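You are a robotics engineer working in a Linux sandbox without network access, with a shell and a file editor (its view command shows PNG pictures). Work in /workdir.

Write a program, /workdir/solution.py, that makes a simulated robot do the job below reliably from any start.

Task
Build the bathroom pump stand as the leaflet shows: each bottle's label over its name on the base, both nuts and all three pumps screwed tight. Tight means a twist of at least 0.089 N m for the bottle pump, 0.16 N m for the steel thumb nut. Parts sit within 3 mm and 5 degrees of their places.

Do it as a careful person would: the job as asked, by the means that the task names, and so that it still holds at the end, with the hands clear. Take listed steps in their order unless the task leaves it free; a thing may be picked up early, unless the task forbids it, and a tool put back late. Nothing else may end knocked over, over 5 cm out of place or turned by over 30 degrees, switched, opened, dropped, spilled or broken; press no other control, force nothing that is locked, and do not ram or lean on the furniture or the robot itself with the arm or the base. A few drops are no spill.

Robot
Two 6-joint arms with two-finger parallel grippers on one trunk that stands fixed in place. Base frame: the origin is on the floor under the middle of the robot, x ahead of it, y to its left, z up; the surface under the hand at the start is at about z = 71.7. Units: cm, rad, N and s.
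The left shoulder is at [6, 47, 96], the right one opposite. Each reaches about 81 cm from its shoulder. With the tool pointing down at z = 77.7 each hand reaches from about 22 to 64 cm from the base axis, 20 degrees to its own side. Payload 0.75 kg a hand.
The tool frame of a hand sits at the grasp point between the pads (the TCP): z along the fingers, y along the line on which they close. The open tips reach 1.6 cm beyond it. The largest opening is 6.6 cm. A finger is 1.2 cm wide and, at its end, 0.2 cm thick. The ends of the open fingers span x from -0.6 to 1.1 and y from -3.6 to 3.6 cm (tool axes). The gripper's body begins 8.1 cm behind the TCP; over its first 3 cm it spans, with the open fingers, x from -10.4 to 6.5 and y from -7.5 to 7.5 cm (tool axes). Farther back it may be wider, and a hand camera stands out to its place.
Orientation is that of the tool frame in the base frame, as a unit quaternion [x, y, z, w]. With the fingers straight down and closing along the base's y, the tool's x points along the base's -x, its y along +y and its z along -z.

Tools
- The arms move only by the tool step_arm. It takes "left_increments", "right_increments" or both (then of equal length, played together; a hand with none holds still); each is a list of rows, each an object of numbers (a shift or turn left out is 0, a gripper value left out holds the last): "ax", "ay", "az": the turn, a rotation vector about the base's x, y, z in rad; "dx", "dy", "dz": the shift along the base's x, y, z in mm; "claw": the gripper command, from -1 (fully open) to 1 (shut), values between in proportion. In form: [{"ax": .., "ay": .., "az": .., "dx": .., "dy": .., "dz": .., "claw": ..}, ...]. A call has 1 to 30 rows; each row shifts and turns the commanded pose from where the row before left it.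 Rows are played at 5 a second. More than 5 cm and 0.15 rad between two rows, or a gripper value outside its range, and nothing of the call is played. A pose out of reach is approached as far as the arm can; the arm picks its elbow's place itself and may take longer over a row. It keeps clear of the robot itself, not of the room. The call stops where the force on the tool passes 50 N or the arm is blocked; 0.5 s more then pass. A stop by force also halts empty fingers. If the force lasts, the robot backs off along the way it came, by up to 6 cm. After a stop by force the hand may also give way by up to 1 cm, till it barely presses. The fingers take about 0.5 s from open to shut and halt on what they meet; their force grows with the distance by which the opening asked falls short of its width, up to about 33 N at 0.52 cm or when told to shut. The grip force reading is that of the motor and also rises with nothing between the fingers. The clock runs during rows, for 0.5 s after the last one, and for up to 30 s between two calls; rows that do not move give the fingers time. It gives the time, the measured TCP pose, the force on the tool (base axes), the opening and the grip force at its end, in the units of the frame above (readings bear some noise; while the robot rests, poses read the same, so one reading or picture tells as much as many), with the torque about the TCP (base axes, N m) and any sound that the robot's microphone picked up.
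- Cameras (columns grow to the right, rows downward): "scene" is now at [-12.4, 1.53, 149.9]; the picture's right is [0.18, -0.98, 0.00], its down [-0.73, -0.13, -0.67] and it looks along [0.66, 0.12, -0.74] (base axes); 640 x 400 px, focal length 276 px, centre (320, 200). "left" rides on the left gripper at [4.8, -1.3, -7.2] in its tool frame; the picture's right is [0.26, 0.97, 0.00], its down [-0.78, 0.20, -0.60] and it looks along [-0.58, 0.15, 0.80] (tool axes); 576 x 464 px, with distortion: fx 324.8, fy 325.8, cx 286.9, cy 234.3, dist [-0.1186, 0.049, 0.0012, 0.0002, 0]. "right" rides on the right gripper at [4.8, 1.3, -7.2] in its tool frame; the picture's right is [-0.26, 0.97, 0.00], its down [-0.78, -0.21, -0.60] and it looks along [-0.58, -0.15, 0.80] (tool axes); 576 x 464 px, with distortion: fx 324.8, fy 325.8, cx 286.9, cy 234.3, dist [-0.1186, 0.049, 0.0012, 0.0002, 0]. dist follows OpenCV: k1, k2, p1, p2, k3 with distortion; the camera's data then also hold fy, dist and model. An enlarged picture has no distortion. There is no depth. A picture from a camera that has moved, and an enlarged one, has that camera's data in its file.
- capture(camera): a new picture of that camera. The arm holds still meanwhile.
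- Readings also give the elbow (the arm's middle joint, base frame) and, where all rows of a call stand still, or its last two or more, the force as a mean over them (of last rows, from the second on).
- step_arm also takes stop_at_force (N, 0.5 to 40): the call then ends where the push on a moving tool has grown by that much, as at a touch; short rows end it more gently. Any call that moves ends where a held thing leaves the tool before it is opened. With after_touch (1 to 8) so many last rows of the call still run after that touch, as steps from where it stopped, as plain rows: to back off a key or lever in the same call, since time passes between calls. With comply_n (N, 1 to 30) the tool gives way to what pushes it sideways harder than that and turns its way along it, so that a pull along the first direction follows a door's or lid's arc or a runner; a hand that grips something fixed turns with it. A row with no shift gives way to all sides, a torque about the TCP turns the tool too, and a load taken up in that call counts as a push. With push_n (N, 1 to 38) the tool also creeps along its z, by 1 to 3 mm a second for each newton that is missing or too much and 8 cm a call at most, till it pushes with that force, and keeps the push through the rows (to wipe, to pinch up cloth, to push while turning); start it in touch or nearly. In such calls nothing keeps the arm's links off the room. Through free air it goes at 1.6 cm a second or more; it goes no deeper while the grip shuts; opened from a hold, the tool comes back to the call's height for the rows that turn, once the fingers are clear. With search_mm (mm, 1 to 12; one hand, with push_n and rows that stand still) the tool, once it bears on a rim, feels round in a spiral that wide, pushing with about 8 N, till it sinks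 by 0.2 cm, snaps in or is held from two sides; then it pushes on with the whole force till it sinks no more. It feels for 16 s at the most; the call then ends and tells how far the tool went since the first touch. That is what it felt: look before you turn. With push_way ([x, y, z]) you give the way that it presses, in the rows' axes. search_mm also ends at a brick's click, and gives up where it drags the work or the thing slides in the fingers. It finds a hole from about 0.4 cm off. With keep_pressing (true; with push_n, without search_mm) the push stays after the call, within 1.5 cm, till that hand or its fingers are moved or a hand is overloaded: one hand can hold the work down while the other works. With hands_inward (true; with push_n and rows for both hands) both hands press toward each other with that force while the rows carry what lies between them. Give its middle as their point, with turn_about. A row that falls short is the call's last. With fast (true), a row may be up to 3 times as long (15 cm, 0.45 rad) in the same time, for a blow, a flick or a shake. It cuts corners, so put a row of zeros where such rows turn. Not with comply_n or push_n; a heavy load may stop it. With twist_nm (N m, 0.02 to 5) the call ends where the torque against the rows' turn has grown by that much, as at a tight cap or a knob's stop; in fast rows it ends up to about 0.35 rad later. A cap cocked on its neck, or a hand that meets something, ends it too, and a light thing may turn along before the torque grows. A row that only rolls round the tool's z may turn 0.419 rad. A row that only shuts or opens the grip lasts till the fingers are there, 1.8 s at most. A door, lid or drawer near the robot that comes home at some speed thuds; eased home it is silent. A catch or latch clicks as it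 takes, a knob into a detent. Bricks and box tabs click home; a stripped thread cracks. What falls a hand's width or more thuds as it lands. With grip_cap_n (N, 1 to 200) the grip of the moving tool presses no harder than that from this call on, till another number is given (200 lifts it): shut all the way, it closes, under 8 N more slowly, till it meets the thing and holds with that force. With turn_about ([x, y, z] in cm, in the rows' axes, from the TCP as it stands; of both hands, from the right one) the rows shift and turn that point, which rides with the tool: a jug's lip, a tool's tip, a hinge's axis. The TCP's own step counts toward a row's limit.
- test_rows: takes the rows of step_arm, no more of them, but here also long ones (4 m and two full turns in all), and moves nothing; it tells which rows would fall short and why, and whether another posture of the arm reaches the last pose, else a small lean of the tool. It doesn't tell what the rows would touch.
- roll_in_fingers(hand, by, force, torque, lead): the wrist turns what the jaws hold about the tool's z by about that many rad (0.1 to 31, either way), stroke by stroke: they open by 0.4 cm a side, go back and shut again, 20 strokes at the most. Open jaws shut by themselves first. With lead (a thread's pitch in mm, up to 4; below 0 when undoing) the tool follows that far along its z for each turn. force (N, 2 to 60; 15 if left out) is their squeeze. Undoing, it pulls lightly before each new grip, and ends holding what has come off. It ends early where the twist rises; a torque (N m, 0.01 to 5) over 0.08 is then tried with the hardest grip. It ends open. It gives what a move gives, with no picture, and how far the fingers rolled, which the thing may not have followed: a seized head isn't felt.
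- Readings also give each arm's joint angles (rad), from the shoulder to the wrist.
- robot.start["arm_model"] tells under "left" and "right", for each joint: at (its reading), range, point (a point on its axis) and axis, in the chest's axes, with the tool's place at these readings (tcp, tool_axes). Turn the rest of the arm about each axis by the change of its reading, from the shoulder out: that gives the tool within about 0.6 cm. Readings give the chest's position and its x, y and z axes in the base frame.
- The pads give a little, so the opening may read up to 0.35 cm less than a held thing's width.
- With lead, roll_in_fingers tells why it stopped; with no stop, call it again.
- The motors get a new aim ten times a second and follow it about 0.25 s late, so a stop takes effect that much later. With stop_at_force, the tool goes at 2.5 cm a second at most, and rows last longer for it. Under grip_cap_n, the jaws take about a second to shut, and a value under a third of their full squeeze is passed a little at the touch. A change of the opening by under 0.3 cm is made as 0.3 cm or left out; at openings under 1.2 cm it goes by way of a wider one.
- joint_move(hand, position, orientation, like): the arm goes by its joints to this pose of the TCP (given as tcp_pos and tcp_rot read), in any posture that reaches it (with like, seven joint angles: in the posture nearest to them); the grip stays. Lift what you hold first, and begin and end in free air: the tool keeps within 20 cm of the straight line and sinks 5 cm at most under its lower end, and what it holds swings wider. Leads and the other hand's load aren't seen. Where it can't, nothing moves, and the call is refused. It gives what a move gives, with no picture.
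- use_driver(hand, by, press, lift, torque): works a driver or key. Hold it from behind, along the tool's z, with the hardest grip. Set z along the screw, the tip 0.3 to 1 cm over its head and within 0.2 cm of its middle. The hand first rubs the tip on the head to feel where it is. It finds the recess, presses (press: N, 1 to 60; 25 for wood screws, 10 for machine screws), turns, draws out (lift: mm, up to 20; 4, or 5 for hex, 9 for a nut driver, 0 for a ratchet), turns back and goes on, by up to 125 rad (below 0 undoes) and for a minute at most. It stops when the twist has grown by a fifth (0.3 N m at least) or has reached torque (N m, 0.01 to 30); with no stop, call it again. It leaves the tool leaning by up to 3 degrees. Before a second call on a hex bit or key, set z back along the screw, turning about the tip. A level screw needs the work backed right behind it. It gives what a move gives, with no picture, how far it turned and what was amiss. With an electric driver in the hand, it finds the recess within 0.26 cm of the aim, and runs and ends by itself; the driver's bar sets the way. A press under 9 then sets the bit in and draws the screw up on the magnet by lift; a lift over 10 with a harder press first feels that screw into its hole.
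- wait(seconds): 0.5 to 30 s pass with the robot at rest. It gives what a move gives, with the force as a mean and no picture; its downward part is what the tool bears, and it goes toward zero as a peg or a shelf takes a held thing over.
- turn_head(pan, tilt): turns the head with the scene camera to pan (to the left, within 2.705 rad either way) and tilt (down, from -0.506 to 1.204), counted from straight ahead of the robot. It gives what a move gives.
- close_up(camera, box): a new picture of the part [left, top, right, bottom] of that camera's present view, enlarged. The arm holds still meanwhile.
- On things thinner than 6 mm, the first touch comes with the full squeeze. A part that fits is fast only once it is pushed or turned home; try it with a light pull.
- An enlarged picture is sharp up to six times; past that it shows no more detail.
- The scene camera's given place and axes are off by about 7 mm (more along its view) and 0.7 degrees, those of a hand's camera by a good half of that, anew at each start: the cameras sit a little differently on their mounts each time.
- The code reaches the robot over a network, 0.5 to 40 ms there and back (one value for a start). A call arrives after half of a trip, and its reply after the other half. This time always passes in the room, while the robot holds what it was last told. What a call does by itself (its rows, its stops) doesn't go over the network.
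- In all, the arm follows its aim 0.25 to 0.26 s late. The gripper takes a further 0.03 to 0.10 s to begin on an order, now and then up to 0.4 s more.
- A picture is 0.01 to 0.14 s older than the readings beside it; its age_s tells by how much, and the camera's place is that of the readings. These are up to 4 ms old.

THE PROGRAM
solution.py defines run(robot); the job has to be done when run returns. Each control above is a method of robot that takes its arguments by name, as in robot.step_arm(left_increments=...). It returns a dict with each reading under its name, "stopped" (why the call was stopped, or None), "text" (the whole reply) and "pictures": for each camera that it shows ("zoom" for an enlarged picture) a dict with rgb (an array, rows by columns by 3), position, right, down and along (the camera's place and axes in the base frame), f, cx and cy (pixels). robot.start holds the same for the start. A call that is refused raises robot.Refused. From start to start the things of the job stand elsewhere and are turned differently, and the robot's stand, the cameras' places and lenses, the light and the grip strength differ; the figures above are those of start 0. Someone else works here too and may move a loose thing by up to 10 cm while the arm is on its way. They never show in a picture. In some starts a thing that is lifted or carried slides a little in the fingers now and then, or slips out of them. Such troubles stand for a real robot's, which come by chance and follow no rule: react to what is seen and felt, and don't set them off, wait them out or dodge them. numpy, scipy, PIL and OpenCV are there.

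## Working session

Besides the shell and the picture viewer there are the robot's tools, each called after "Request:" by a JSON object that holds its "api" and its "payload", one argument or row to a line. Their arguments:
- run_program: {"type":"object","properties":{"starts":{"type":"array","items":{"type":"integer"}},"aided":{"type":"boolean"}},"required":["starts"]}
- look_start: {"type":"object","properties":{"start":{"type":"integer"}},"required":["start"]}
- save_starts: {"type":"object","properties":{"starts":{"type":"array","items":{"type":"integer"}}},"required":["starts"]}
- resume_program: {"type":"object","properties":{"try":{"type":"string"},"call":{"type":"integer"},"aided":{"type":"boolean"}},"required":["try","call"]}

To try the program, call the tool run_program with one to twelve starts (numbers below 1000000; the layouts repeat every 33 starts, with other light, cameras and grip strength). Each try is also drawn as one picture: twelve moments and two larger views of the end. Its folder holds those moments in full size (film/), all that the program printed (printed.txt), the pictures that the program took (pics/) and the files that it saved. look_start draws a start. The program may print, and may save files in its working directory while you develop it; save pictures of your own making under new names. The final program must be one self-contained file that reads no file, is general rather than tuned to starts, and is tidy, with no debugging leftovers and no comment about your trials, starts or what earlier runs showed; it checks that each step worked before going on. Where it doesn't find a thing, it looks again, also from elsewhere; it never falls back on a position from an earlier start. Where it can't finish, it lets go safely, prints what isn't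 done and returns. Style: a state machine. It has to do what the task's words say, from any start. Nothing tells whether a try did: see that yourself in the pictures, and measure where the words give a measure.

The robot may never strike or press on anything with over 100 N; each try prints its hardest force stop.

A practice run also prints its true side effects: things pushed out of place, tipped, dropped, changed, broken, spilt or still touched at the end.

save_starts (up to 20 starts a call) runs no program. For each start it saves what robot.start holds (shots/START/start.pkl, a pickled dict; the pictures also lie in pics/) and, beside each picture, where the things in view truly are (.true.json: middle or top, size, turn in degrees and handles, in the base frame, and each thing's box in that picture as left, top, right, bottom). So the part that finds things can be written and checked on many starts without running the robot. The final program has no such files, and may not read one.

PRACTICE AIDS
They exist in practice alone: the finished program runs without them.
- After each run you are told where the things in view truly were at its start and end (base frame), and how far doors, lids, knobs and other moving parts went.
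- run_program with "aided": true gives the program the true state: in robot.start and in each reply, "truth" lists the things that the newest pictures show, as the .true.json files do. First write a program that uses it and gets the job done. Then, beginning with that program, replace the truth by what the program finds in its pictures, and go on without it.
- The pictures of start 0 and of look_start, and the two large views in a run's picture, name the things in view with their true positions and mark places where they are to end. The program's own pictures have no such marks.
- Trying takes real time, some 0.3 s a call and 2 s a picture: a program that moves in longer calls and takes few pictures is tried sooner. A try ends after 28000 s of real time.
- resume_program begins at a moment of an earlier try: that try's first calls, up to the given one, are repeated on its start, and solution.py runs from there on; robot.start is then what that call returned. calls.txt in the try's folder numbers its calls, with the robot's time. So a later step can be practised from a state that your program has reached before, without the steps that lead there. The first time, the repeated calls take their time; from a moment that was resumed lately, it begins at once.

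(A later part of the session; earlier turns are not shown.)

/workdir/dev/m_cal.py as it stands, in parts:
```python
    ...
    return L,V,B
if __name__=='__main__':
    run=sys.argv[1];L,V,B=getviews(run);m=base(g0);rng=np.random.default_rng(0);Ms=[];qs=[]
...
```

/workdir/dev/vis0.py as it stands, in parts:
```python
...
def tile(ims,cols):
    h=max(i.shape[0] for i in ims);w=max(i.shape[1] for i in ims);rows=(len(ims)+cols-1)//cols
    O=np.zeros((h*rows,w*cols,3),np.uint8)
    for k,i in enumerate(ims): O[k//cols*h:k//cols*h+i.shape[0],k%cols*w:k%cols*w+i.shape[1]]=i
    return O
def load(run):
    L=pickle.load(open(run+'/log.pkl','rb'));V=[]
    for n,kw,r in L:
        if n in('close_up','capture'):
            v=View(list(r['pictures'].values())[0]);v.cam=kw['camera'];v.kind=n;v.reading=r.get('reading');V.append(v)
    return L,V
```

Request:
{"api": "run_program", "payload": {
  "starts": [10,11,12,13,14,15,16,17,18,19],
  "aided": true
}}

```text
start 10: the program ran to its end; ended at 12 s after 14 calls; force stops 0; side effects: none; picture: runs/008_start10/film.png
truly, at the start (base frame, cm): pump stand base middle [31.8, 14.9, 78.1], turned 77.0 degrees; square shampoo bottle middle [59.9, 5.6, 77.8], turned 73.0 degrees; square conditioner bottle middle [52.2, 43.9, 77.8], turned 12.0 degrees; square body wash bottle middle [56.9, 31.7, 77.8], turned 20.0 degrees; collar plate middle [46.8, 8.0, 73.0], turned -68.0 degrees; bottle pump middle [34.2, -11.9, 72.6], turned -166.0 degrees; bottle pump middle [31.8, -37.1, 72.6], turned 56.0 degrees; steel thumb nut middle [44.3, -20.9, 71.8], turned 4.0 degrees; steel thumb nut middle [36.9, -23.8, 71.8], turned 34.0 degrees; wooden plate rest middle [46.8, 8.0, 71.9], turned -68.0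 degrees; wooden pump holder middle [54.2, -30.8, 76.5], turned -95.0 degrees
truly, at the end (base frame, cm): pump stand base middle [31.8, 14.9, 78.1], turned 77.0 degrees; square shampoo bottle middle [59.9, 5.6, 77.8], turned 73.0 degrees; square conditioner bottle middle [52.2, 43.9, 77.8], turned 12.0 degrees; square body wash bottle middle [56.9, 31.7, 77.8], turned 20.0 degrees; collar plate middle [46.8, 8.0, 73.0], turned -68.0 degrees; bottle pump middle [62.9, -34.6, 72.6], turned -22.0 degrees; bottle pump middle [34.2, -11.9, 72.6], turned -166.0 degrees; bottle pump middle [31.8, -37.1, 72.6], turned 56.0 degrees; steel thumb nut middle [44.3, -20.9, 71.8], turned 4.0 degrees; steel thumb nut middle [36.9, -23.8, 71.8], turned 34.0 degrees
[-13.65   0.06 148.22] 304.4 (400, 640, 3) [0.009, 1.051] [-0.0, 0.0, 96.0] 324.8 324.8 [38.28, 24.49, 99.58] [34.01, -9.15, 101.56]
[-12.96   0.01 148.97] [ 9.886 90.476] [595.118 277.511] [4 2]

start 11: the program ran to its end; ended at 12 s after 14 calls; force stops 0; side effects: none; picture: runs/008_start11/film.png
truly, at the start (base frame, cm): pump stand base middle [32.9, -3.2, 79.9], turned 129.0 degrees; square shampoo bottle middle [24.8, 19.2, 79.7], turned -178.0 degrees; square conditioner bottle middle [36.8, 45.9, 79.7], turned -69.0 degrees; square body wash bottle middle [23.5, 26.2, 79.7], turned 29.0 degrees; collar plate middle [48.6, 4.2, 74.8], turned -65.0 degrees; bottle pump middle [44.9, -38.9, 74.2], turned -127.0 degrees; bottle pump middle [70.1, -34.0, 74.2], turned -42.0 degrees; bottle pump middle [49.5, -12.7, 74.0], turned -82.0 degrees; steel thumb nut middle [45.1, -17.2, 73.7], turned -36.0 degrees; steel thumb nut middle [40.4, -27.3, 73.7], turned -48.0 degrees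; wooden plate rest middle [48.6, 4.2, 73.8], turned -65.0 degrees; pump stand leaflet middle [67.3, 19.4, 86.2], turned -76.0 degrees; wooden pump holder middle [60.1, -28.3, 78.4], turned -96.0 degrees
truly, at the end (base frame, cm): pump stand base middle [32.9, -3.2, 79.9], turned 129.0 degrees; square shampoo bottle middle [24.8, 19.2, 79.7], turned -178.0 degrees; square conditioner bottle middle [36.8, 45.9, 79.7], turned -69.0 degrees; square body wash bottle middle [23.5, 26.2, 79.7], turned 29.0 degrees; collar plate middle [48.6, 4.2, 74.8], turned -65.0 degrees; bottle pump middle [44.9, -38.9, 74.2], turned -127.0 degrees; bottle pump middle [70.1, -34.0, 74.2], turned -42.0 degrees; bottle pump middle [49.5, -12.7, 74.0], turned -82.0 degrees; steel thumb nut middle [45.1, -17.2, 73.7], turned -36.0 degrees; steel thumb nut middle [40.4, -27.3, 73.7], turned -48.0 degrees
[-13.85   1.17 148.13] 319.1 (400, 640, 3) [0.169, 1.065] [-0.01, -0.0, 95.99] 324.8 324.8 [32.23, 14.52, 100.6] [31.36, -16.26, 106.83]
[-12.95  -0.   148.98] [ 0.    86.022] [608.317 281.922] [4 2]

start 12: the program ran to its end; ended at 12 s after 14 calls; force stops 0; side effects: none; picture: runs/008_start12/film.png
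truly, at the start (base frame, cm): pump stand base middle [37.4, 5.2, 78.6], turned -96.0 degrees; square shampoo bottle middle [53.1, 40.1, 78.4], turned -52.0 degrees; square conditioner bottle middle [24.5, 24.6, 78.4], turned 110.0 degrees; square body wash bottle middle [38.8, 33.0, 78.4], turned -154.0 degrees; collar plate middle [48.4, 1.5, 73.5], turned -96.0 degrees; bottle pump middle [33.7, -18.2, 73.2], turned 105.0 degrees; bottle pump middle [32.6, -57.6, 73.2], turned 142.0 degrees; bottle pump middle [28.7, -18.2, 73.2], turned -87.0 degrees; steel thumb nut middle [45.5, -28.5, 72.4], turned 162.0 degrees; steel thumb nut middle [36.5, -21.9, 72.4], turned 114.0 degrees; pump stand leaflet middle [63.2, -23.7, 84.9], turned -99.0 degrees; wooden pump holder middle [27.7, -44.3, 82.9], turned 91.0 degrees; wooden plate rest middle [48.4, 1.5, 72.5], turned -96.0 degrees
truly, at the end (base frame, cm): pump stand base middle [37.4, 5.2, 78.6], turned -96.0 degrees; square shampoo bottle middle [53.1, 40.1, 78.4], turned -52.0 degrees; square conditioner bottle middle [24.5, 24.6, 78.4], turned 110.0 degrees; square body wash bottle middle [38.8, 33.0, 78.4], turned -154.0 degrees; collar plate middle [48.4, 1.5, 73.5], turned -96.0 degrees; bottle pump middle [33.7, -18.2, 73.2], turned 105.0 degrees; bottle pump middle [32.6, -57.6, 73.2], turned 142.0 degrees; bottle pump middle [28.7, -18.2, 73.2], turned -87.0 degrees; steel thumb nut middle [45.5, -28.5, 72.4], turned 162.0 degrees; steel thumb nut middle [36.5, -21.9, 72.4], turned 114.0 degrees; wooden pump holder middle [27.7, -44.3, 82.9], turned 91.0 degrees
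[-12.22  -0.49 149.98] 307.8 (400, 640, 3) [-0.058, 0.826] [0.01, -0.01, 96.0] 324.8 324.8 [27.73, 8.55, 104.85] [44.46, -28.39, 100.13]
[-12.96   0.01 148.97] [ 6.55  89.338] [598.311 278.63 ] [4 2]

start 13: the program ran to its end; ended at 12 s after 14 calls; force stops 0; side effects: none; picture: runs/008_start13/film.png
truly, at the start (base frame, cm): pump stand base middle [32.4, 4.0, 79.3], turned -92.0 degrees; square shampoo bottle middle [45.7, 33.0, 79.1], turned -156.0 degrees; square conditioner bottle middle [30.7, 37.5, 79.1], turned -158.0 degrees; square body wash bottle middle [32.7, 29.9, 79.1], turned 113.0 degrees; collar plate middle [44.3, 4.0, 74.2], turned -80.0 degrees; bottle pump middle [50.2, -17.5, 74.7], turned 10.0 degrees; bottle pump middle [39.9, -18.3, 73.9], turned -94.0 degrees; bottle pump middle [42.5, -33.0, 74.7], turned 168.0 degrees; steel thumb nut middle [22.6, 1.4, 73.1], turned 151.0 degrees; steel thumb nut middle [30.8, -14.8, 73.1], turned 55.0 degrees; wooden pump holder middle [45.6, -21.7, 77.8], turned -80.0 degrees; wooden plate rest middle [44.3, 4.0, 73.2], turned -80.0 degrees; pump stand leaflet middle [65.3, 2.0, 85.7], turned -74.0 degrees
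truly, at the end (base frame, cm): pump stand base middle [32.4, 4.0, 79.3], turned -92.0 degrees; square shampoo bottle middle [45.7, 33.0, 79.1], turned -156.0 degrees; square conditioner bottle middle [30.7, 37.5, 79.1], turned -158.0 degrees; square body wash bottle middle [32.7, 29.9, 79.1], turned 113.0 degrees; collar plate middle [44.3, 4.0, 74.2], turned -80.0 degrees; bottle pump middle [50.2, -17.5, 74.7], turned 10.0 degrees; bottle pump middle [39.9, -18.3, 73.9], turned -94.0 degrees; bottle pump middle [42.5, -33.0, 74.7], turned 168.0 degrees; steel thumb nut middle [22.6, 1.4, 73.1], turned 151.0 degrees; steel thumb nut middle [30.8, -14.8, 73.1], turned 55.0 degrees
[-12.91   0.14 149.02] 292.3 (400, 640, 3) [0.017, 0.942] [-0.0, 0.02, 95.98] 324.8 324.8 [48.6, 34.9, 97.04] [33.76, -9.98, 101.06]
[-12.96   0.01 148.96] [22.331 94.774] [584.374 274.591] [4 2]

start 14: the program ran to its end; ended at 11 s after 13 calls; force stops 0; side effects: none; picture: runs/008_start14/film.png
truly, at the start (base frame, cm): pump stand base middle [30.0, 10.4, 79.6], turned 95.0 degrees; square shampoo bottle middle [24.4, 29.8, 79.4], turned -6.0 degrees; square conditioner bottle middle [40.9, 48.0, 79.4], turned 86.0 degrees; square body wash bottle middle [42.7, 25.3, 79.4], turned -119.0 degrees; collar plate middle [43.3, 5.2, 74.5], turned -68.0 degrees; bottle pump middle [39.7, -25.1, 74.0], turned -143.0 degrees; bottle pump middle [37.3, -12.3, 75.5], turned -21.0 degrees; bottle pump middle [42.0, -18.0, 75.0], turned -175.0 degrees; steel thumb nut middle [36.7, -18.0, 73.4], turned 152.0 degrees; steel thumb nut middle [35.7, -6.5, 73.4], turned -22.0 degrees; wooden plate rest middle [43.3, 5.2, 73.5], turned -68.0 degrees; wooden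 pump holder middle [44.5, -23.1, 78.1], turned -97.0 degrees; pump stand leaflet middle [69.4, 7.2, 85.9], turned -87.0 degrees
truly, at the end (base frame, cm): pump stand base middle [30.0, 10.4, 79.6], turned 95.0 degrees; square shampoo bottle middle [24.4, 29.8, 79.4], turned -6.0 degrees; square conditioner bottle middle [40.9, 48.0, 79.4], turned 86.0 degrees; square body wash bottle middle [42.7, 25.3, 79.4], turned -119.0 degrees; collar plate middle [43.3, 5.2, 74.5], turned -68.0 degrees; bottle pump middle [39.7, -25.1, 74.0], turned -143.0 degrees; bottle pump middle [37.3, -12.3, 75.5], turned -21.0 degrees; bottle pump middle [42.0, -18.0, 75.0], turned -175.0 degrees; steel thumb nut middle [36.7, -18.0, 73.4], turned 152.0 degrees; steel thumb nut middle [35.7, -6.5, 73.4], turned -22.0 degrees
[-13.59  -0.16 148.28] 300.2 (400, 640, 3) [-0.023, 1.042] [0.0, 0.02, 95.99] 324.8 324.8 [38.1, 32.58, 101.7] [34.88, -3.68, 97.92]
[-12.96  -0.02 148.96] [13.287 91.981] [590.631 276.805] [4 2]

start 15: the program ran to its end; ended at 9 s after 14 calls; force stops 0; side effects: none; picture: runs/008_start15/film.png
truly, at the start (base frame, cm): pump stand base middle [25.4, 18.8, 78.1], turned 128.0 degrees; square shampoo bottle middle [34.6, 64.2, 77.9], turned -173.0 degrees; square conditioner bottle middle [36.9, 49.7, 73.5], turned -50.0 degrees; square body wash bottle middle [45.6, 30.7, 74.9], turned -149.0 degrees; collar plate middle [40.7, 29.7, 73.0], turned -59.0 degrees; bottle pump middle [45.0, -13.3, 73.5], turned 169.0 degrees; bottle pump middle [41.8, -27.4, 72.6], turned 165.0 degrees; bottle pump middle [55.3, -24.9, 72.6], turned -45.0 degrees; steel thumb nut middle [46.8, 11.3, 71.9], turned 114.0 degrees; steel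 thumb nut middle [58.7, 12.5, 71.9], turned -106.0 degrees; wooden plate rest middle [40.5, 29.8, 72.0], turned -58.0 degrees; pump stand leaflet middle [62.2, 33.1, 84.4], turned -59.0 degrees; wooden pump holder middle [49.0, -12.1, 76.6], turned -78.0 degrees
truly, at the end (base frame, cm): pump stand base middle [25.4, 18.8, 78.1], turned 128.0 degrees; square shampoo bottle middle [34.6, 64.2, 77.9], turned -173.0 degrees; square conditioner bottle middle [36.9, 49.7, 73.5], turned -50.0 degrees; square body wash bottle middle [45.6, 30.7, 74.9], turned -149.0 degrees; collar plate middle [40.7, 29.7, 73.0], turned -59.0 degrees; bottle pump middle [45.0, -13.3, 73.5], turned 169.0 degrees; bottle pump middle [41.8, -27.4, 72.6], turned 165.0 degrees; bottle pump middle [55.3, -24.9, 72.6], turned -45.0 degrees; steel thumb nut middle [46.8, 11.3, 71.9], turned 114.0 degrees
[-13.96   0.58 147.96] 253.6 (400, 640, 3) [0.086, 1.089] [-0.02, 0.0, 96.01] 324.8 324.8 [34.63, 38.77, 102.97] [49.66, -46.78, 90.63]
[-12.95   0.   148.98] [ 61.589 109.489] [549.351 265.385] [4 2]

start 16: the program ran to its end; ended at 13 s after 14 calls; force stops 0; side effects: none; picture: runs/008_start16/film.png
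truly, at the start (base frame, cm): pump stand base middle [25.8, 12.6, 79.2], turned -114.0 degrees; square shampoo bottle middle [23.1, 62.2, 79.0], turned -80.0 degrees; square conditioner bottle middle [34.5, 36.1, 79.0], turned -70.0 degrees; square body wash bottle middle [47.1, 57.3, 79.0], turned -17.0 degrees; collar plate middle [49.7, 18.0, 74.1], turned -81.0 degrees; bottle pump middle [34.3, -23.0, 73.8], turned 52.0 degrees; bottle pump middle [35.1, -11.9, 73.8], turned 179.0 degrees; steel thumb nut middle [61.2, -21.8, 73.0], turned -140.0 degrees; steel thumb nut middle [36.2, -39.8, 73.0], turned -71.0 degrees; wooden pump holder middle [52.0, -17.2, 77.7], turned -78.0 degrees; wooden plate rest middle [49.7, 18.0, 73.1], turned -81.0 degrees; pump stand leaflet middle [69.9, 18.7, 85.6], turned -82.0 degrees
truly, at the end (base frame, cm): pump stand base middle [25.8, 12.6, 79.2], turned -114.0 degrees; square shampoo bottle middle [23.1, 62.2, 79.0], turned -80.0 degrees; square conditioner bottle middle [34.5, 36.1, 79.0], turned -70.0 degrees; square body wash bottle middle [47.1, 57.3, 79.0], turned -17.0 degrees; collar plate middle [49.7, 18.0, 74.1], turned -81.0 degrees; bottle pump middle [34.3, -23.0, 73.8], turned 52.0 degrees; bottle pump middle [35.1, -11.9, 73.8], turned 179.0 degrees; steel thumb nut middle [36.2, -39.8, 73.0], turned -71.0 degrees
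[-13.83   1.08 148.14] 265.0 (400, 640, 3) [0.155, 1.063] [-0.0, 0.01, 95.99] 324.8 324.8 [35.61, 21.98, 103.64] [34.62, -6.29, 97.06]
[-12.97  -0.   148.97] [ 49.716 104.57 ] [559.148 267.355] [4 2]

start 17: the program ran to its end; ended at 13 s after 14 calls; force stops 0; side effects: none; picture: runs/008_start17/film.png
truly, at the start (base frame, cm): pump stand base middle [41.1, 8.7, 78.1], turned -79.0 degrees; square shampoo bottle middle [48.8, 28.4, 77.9], turned 119.0 degrees; square conditioner bottle middle [34.2, 33.6, 77.9], turned 29.0 degrees; square body wash bottle middle [48.3, 41.5, 77.9], turned 167.0 degrees; collar plate middle [54.4, 11.2, 73.0], turned -79.0 degrees; bottle pump middle [38.7, -12.7, 72.7], turned 1.0 degrees; bottle pump middle [58.4, -26.3, 73.5], turned -98.0 degrees; bottle pump middle [47.8, 3.7, 72.7], turned 163.0 degrees; steel thumb nut middle [27.9, 5.4, 71.9], turned -24.0 degrees; steel thumb nut middle [70.2, -29.8, 71.9], turned -113.0 degrees; wooden pump holder middle [51.5, -24.7, 76.6], turned -74.0 degrees; wooden plate rest middle [54.4, 11.2, 72.0], turned -79.0 degrees; pump stand leaflet middle [69.2, 18.0, 84.5], turned -80.0 degrees
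truly, at the end (base frame, cm): pump stand base middle [41.1, 8.7, 78.1], turned -79.0 degrees; square shampoo bottle middle [48.8, 28.4, 77.9], turned 119.0 degrees; square conditioner bottle middle [34.2, 33.6, 77.9], turned 29.0 degrees; square body wash bottle middle [48.3, 41.5, 77.9], turned 167.0 degrees; collar plate middle [54.4, 11.2, 73.0], turned -79.0 degrees; bottle pump middle [38.7, -12.7, 72.7], turned 1.0 degrees; bottle pump middle [58.4, -26.3, 73.5], turned -98.0 degrees; bottle pump middle [47.8, 3.7, 72.7], turned 163.0 degrees; steel thumb nut middle [27.9, 5.4, 71.9], turned -24.0 degrees
[-13.92  -0.2  147.97] 271.2 (400, 640, 3) [-0.03, 1.087] [-0.02, -0.01, 96.03] 324.8 324.8 [40.18, 25.61, 100.87] [34.51, -6.6, 96.89]
[-12.96  -0.01 148.97] [ 43.274 102.659] [564.773 269.252] [4 2]

start 18: the program ran to its end; ended at 13 s after 14 calls; force stops 0; side effects: none; picture: runs/008_start18/film.png
truly, at the start (base frame, cm): pump stand base middle [36.6, -9.3, 78.2], turned -101.0 degrees; square shampoo bottle middle [25.9, 15.5, 78.0], turned -89.0 degrees; square conditioner bottle middle [52.9, 43.3, 78.0], turned 126.0 degrees; square body wash bottle middle [51.9, 26.5, 78.0], turned 104.0 degrees; collar plate middle [49.8, 7.2, 73.1], turned -96.0 degrees; bottle pump middle [62.3, -18.4, 73.6], turned -40.0 degrees; bottle pump middle [47.3, -41.5, 72.5], turned -152.0 degrees; bottle pump middle [69.3, -20.9, 72.5], turned 59.0 degrees; steel thumb nut middle [37.2, -37.5, 72.0], turned -149.0 degrees; wooden plate rest middle [49.8, 7.2, 72.1], turned -96.0 degrees; wooden pump holder middle [60.4, -28.5, 76.7], turned -74.0 degrees; pump stand leaflet middle [71.6, 8.0, 84.6], turned -74.0 degrees
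truly, at the end (base frame, cm): pump stand base middle [36.6, -9.3, 78.2], turned -101.0 degrees; square shampoo bottle middle [25.9, 15.5, 78.0], turned -89.0 degrees; square conditioner bottle middle [52.9, 43.3, 78.0], turned 126.0 degrees; square body wash bottle middle [51.9, 26.5, 78.0], turned 104.0 degrees; collar plate middle [49.8, 7.2, 73.1], turned -96.0 degrees; bottle pump middle [62.3, -18.4, 73.6], turned -40.0 degrees; bottle pump middle [47.3, -41.5, 72.5], turned -152.0 degrees; steel thumb nut middle [37.2, -37.5, 72.0], turned -149.0 degrees
[-12.16  -1.89 150.4 ] 256.9 (400, 640, 3) [-0.218, 0.777] [0.01, -0.02, 96.01] 324.8 324.8 [33.99, 9.38, 98.86] [31.8, -15.48, 101.84]
[-12.95  -0.   148.99] [ 57.848 108.453] [551.952 266.225] [4 2]

start 19: the program ran to its end; ended at 12 s after 14 calls; force stops 0; side effects: none; picture: runs/008_start19/film.png
truly, at the start (base frame, cm): pump stand base middle [35.5, 21.1, 78.8], turned -104.0 degrees; square shampoo bottle middle [48.3, 23.4, 78.6], turned 103.0 degrees; square conditioner bottle middle [49.8, 37.8, 78.6], turned 98.0 degrees; square body wash bottle middle [47.5, 46.7, 78.6], turned 92.0 degrees; collar plate middle [48.8, -1.3, 73.7], turned -83.0 degrees; bottle pump middle [59.1, -25.2, 73.1], turned 79.0 degrees; bottle pump middle [27.4, -2.1, 73.3], turned 145.0 degrees; bottle pump middle [35.2, -13.9, 73.3], turned 13.0 degrees; steel thumb nut middle [32.9, -20.8, 72.6], turned 47.0 degrees; steel thumb nut middle [28.7, -6.5, 72.6], turned -164.0 degrees; wooden plate rest middle [48.8, -1.3, 72.7], turned -83.0 degrees; wooden pump holder middle [53.2, -34.8, 83.1], turned 99.0 degrees; pump stand leaflet middle [68.5, 1.3, 85.1], turned -81.0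 degrees
truly, at the end (base frame, cm): pump stand base middle [35.5, 21.1, 78.8], turned -104.0 degrees; square shampoo bottle middle [48.3, 23.4, 78.6], turned 103.0 degrees; square conditioner bottle middle [49.8, 37.8, 78.6], turned 98.0 degrees; square body wash bottle middle [47.5, 46.7, 78.6], turned 92.0 degrees; collar plate middle [48.8, -1.3, 73.7], turned -83.0 degrees; bottle pump middle [59.1, -25.2, 73.1], turned 79.0 degrees; bottle pump middle [27.4, -2.1, 73.3], turned 145.0 degrees; bottle pump middle [35.2, -13.9, 73.3], turned 13.0 degrees; steel thumb nut middle [32.9, -20.8, 72.6], turned 47.0 degrees; steel thumb nut middle [28.7, -6.5, 72.6], turned -164.0 degrees
[-12.43   1.17 149.78] 255.3 (400, 640, 3) [0.141, 0.85] [-0.0, 0.01, 95.99] 324.8 324.8 [41.62, 34.93, 97.88] [34.62, -5.85, 101.13]
[-12.95  -0.01 148.98] [ 59.319 108.654] [550.322 265.658] [4 2]
```

```bash
cd /workdir
cat > dev/mosaic.py <<'EOF'
from vis0 import *
import glob,sys
def mosaic(s,z=900):
    run=glob.glob(f'runs/00[78]_start{s}')[0];L,V=load(run);v0=V[0];k=V[1].f/v0.f
    O=np.zeros((int(400*k)+2,int(640*k)+2,3),np.uint8);xs=[]
    for v in V[1:]:
        x=int(round((v0.cx+.5)*k-v.cx-.5));y=int(round((v0.cy+.5)*k-v.cy-.5));O[y:y+400,x:x+640]=v.rgb[...,::-1];xs.append((x,y))
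    xs=np.array(xs);O=O[xs[:,1].min():xs[:,1].max()+400,xs[:,0].min():xs[:,0].max()+640]
    O=np.ascontiguousarray(O[30:,250:1700]);cv2.putText(O,str(s),(10,40),0,1.2,(255,0,255),2);return O
if __name__=='__main__':
    cv2.imwrite('v/a.png',tile([cv2.resize(mosaic(s),None,fx=.68,fy=.68,interpolation=cv2.INTER_AREA) for s in map(int,sys.argv[1:])],2))
EOF
python3 dev/mosaic.py 1 2 3 4 6 9 11 12
```

```text
(no output)
```

View /workdir/v/a.png

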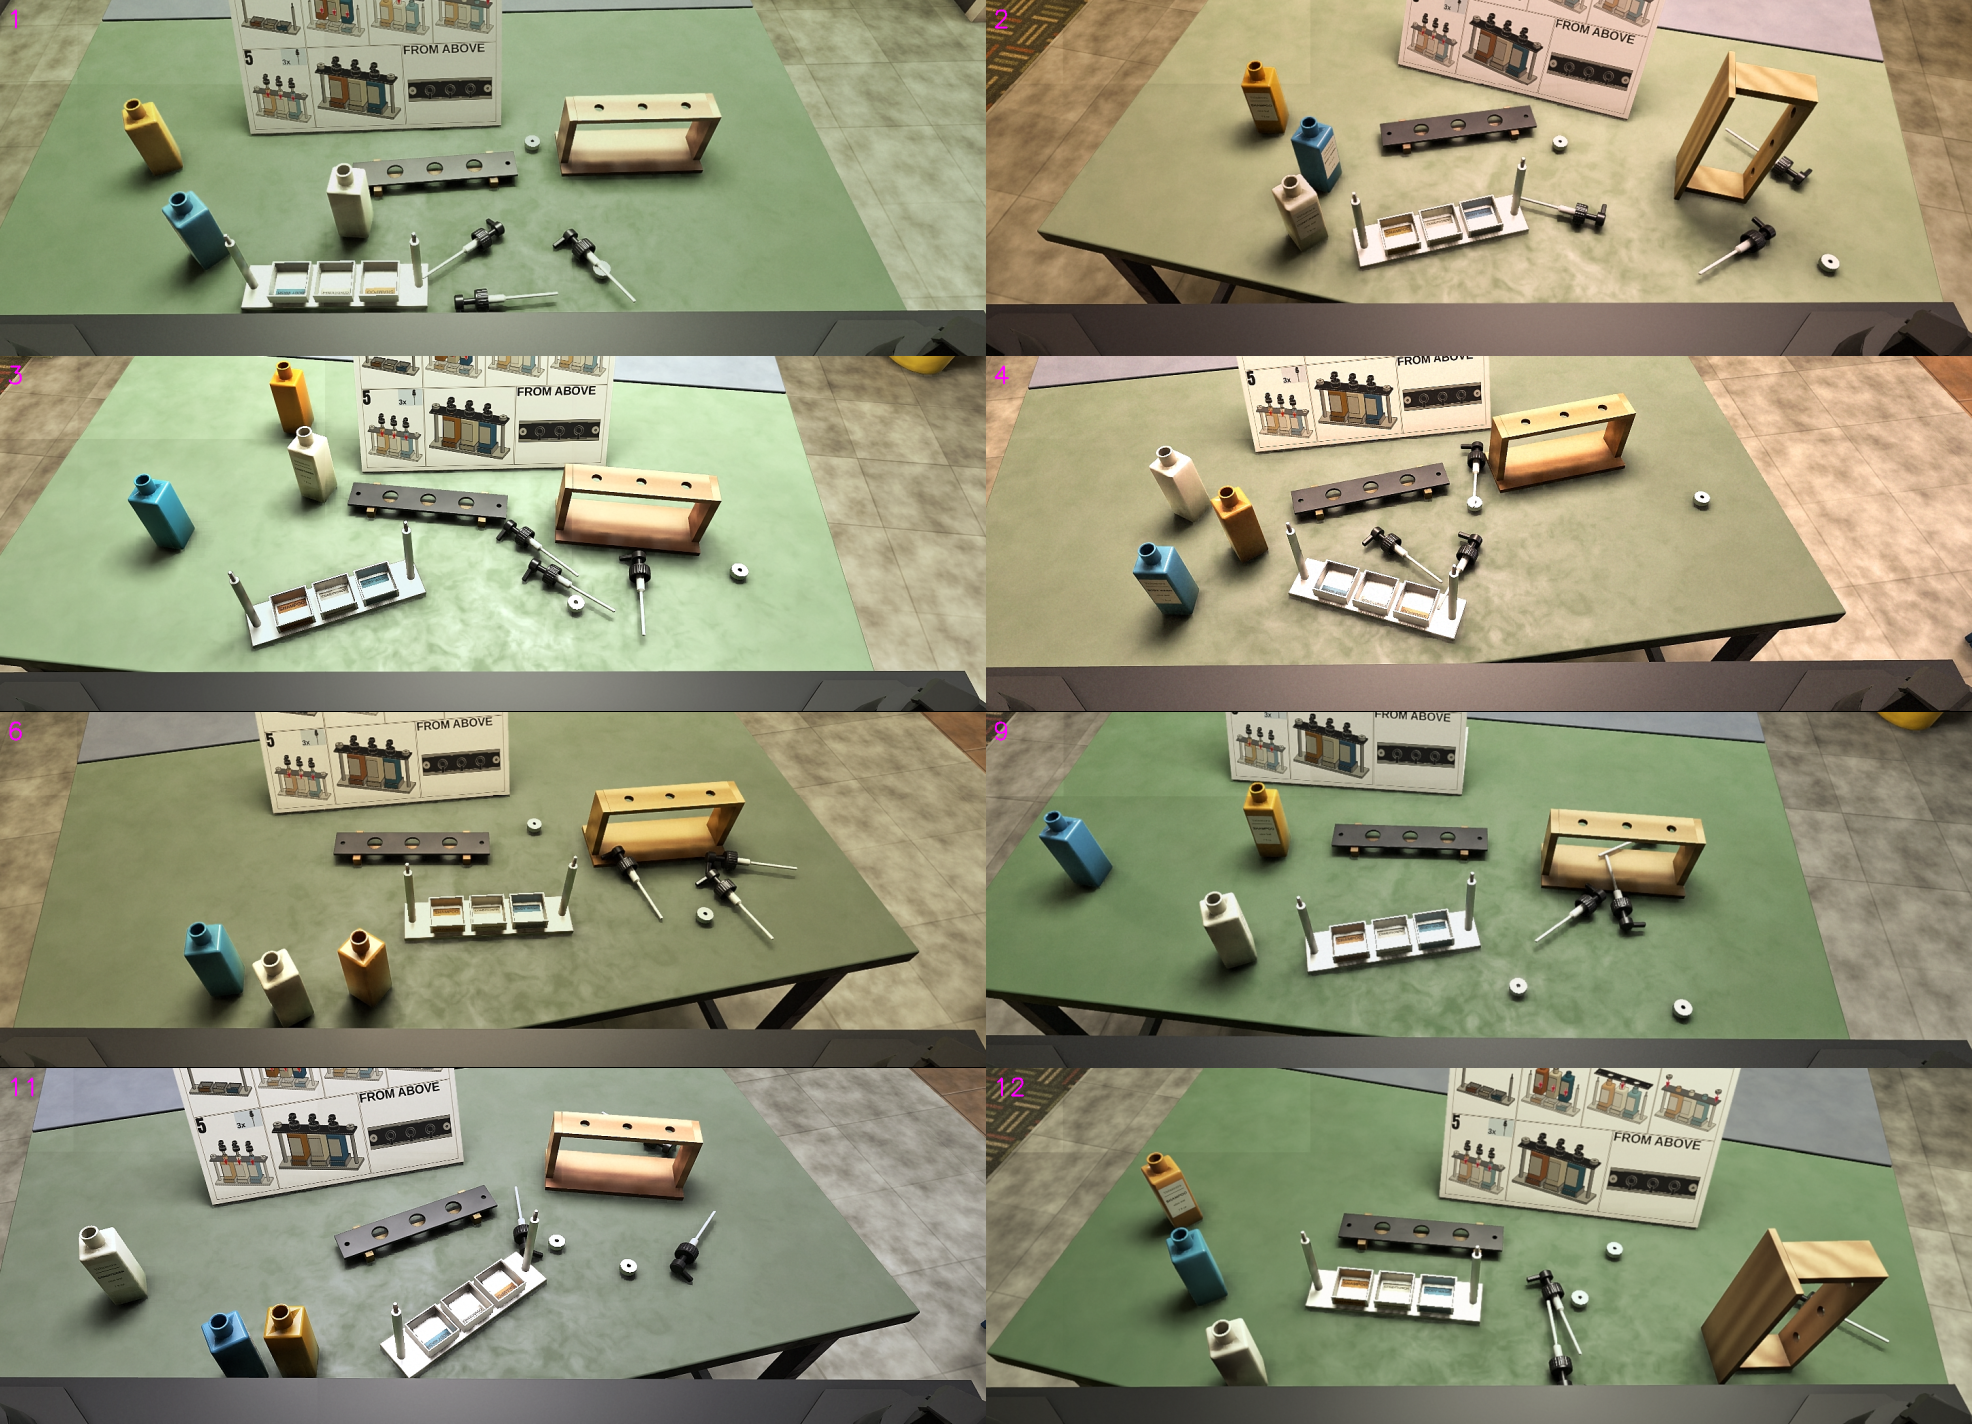

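```bash
cd /workdir && ls -la . dev tools runs | head -120
```

```text
.:
total 48
drwxr-xr-x  9 agent agent 4096 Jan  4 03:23 .
drwxr-xr-x 22 root  root  4096 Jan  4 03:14 ..
drwxr-xr-x  2 agent agent 4096 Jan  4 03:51 dev
drwxr-xr-x  2 agent agent 4096 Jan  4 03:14 pics
drwxr-xr-x 29 agent agent 4096 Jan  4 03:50 runs
drwxr-xr-x 22 agent agent 4096 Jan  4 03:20 shots
-rw-r--r--  1 agent agent 6593 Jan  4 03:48 solution.py
drwxr-xr-x  3 agent agent 4096 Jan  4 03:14 start0
drwxr-xr-x  2 agent agent 4096 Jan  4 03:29 tools
drwxr-xr-x  2 agent agent 4096 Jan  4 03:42 v

dev:
total 84
drwxr-xr-x 2 agent agent 4096 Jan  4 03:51 .
drwxr-xr-x 9 agent agent 4096 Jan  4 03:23 ..
-rw-r--r-- 1 agent agent 1889 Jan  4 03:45 a_cal.py
-rw-r--r-- 1 agent agent 1866 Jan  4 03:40 a_fric.py
-rw-r--r-- 1 agent agent  765 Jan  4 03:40 a_fric2.py
-rw-r--r-- 1 agent agent 2355 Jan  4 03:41 a_fric3.py
-rw-r--r-- 1 agent agent 2643 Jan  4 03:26 base0.py
-rw-r--r-- 1 agent agent 1120 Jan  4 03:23 e1.py
-rw-r--r-- 1 agent agent 1629 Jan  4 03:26 e2.py
-rw-r--r-- 1 agent agent 1355 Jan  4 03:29 e3.py
-rw-r--r-- 1 agent agent 1377 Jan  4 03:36 e4.py
-rw-r--r-- 1 agent agent 1273 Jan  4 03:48 e5.py
-rw-r--r-- 1 agent agent 2677 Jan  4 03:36 kin0.py
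-rw-r--r-- 1 agent agent 2043 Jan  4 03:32 m_base.py
-rw-r--r-- 1 agent agent  395 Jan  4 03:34 m_base2.py
-rw-r--r-- 1 agent agent 1212 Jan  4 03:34 m_base3.py
-rw-r--r-- 1 agent agent 2625 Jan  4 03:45 m_cal.py
-rw-r--r-- 1 agent agent  668 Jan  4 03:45 m_cal2.py
-rw-r--r-- 1 agent agent  704 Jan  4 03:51 mosaic.py
-rw-r--r-- 1 agent agent 7045 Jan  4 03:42 vis0.py

runs:
total 116
drwxr-xr-x 29 agent agent 4096 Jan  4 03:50 .
drwxr-xr-x  9 agent agent 4096 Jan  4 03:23 ..
drwxr-xr-x  4 agent agent 4096 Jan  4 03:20 002_start0
drwxr-xr-x  4 agent agent 4096 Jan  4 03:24 003_start0
drwxr-xr-x  4 agent agent 4096 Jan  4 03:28 004_start0
drwxr-xr-x  4 agent agent 4096 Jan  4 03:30 005_start0
drwxr-xr-x  4 agent agent 4096 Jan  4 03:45 006_start0
drwxr-xr-x  4 agent agent 4096 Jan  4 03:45 006_start13
drwxr-xr-x  4 agent agent 4096 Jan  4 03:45 006_start9
drwxr-xr-x  4 agent agent 4096 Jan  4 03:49 007_start0
drwxr-xr-x  4 agent agent 4096 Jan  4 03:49 007_start1
drwxr-xr-x  4 agent agent 4096 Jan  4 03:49 007_start2
drwxr-xr-x  4 agent agent 4096 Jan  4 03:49 007_start3
drwxr-xr-x  4 agent agent 4096 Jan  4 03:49 007_start4
drwxr-xr-x  4 agent agent 4096 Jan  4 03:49 007_start5
drwxr-xr-x  4 agent agent 4096 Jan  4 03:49 007_start6
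drwxr-xr-x  4 agent agent 4096 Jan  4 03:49 007_start7
drwxr-xr-x  4 agent agent 4096 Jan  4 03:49 007_start8
drwxr-xr-x  4 agent agent 4096 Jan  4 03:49 007_start9
drwxr-xr-x  4 agent agent 4096 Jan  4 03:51 008_start10
drwxr-xr-x  4 agent agent 4096 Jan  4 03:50 008_start11
drwxr-xr-x  4 agent agent 4096 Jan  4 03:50 008_start12
drwxr-xr-x  4 agent agent 4096 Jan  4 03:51 008_start13
drwxr-xr-x  4 agent agent 4096 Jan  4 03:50 008_start14
drwxr-xr-x  4 agent agent 4096 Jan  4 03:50 008_start15
drwxr-xr-x  4 agent agent 4096 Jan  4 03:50 008_start16
drwxr-xr-x  4 agent agent 4096 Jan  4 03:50 008_start17
drwxr-xr-x  4 agent agent 4096 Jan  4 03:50 008_start18
drwxr-xr-x  4 agent agent 4096 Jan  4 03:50 008_start19

tools:
total 20
drwxr-xr-x 2 agent agent 4096 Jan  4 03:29 .
drwxr-xr-x 9 agent agent 4096 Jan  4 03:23 ..
-rw-r--r-- 1 agent agent  762 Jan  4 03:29 crop.py
-rw-r--r-- 1 agent agent  859 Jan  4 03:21 lay.py
-rw-r--r-- 1 agent agent  657 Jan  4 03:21 mont.py
```

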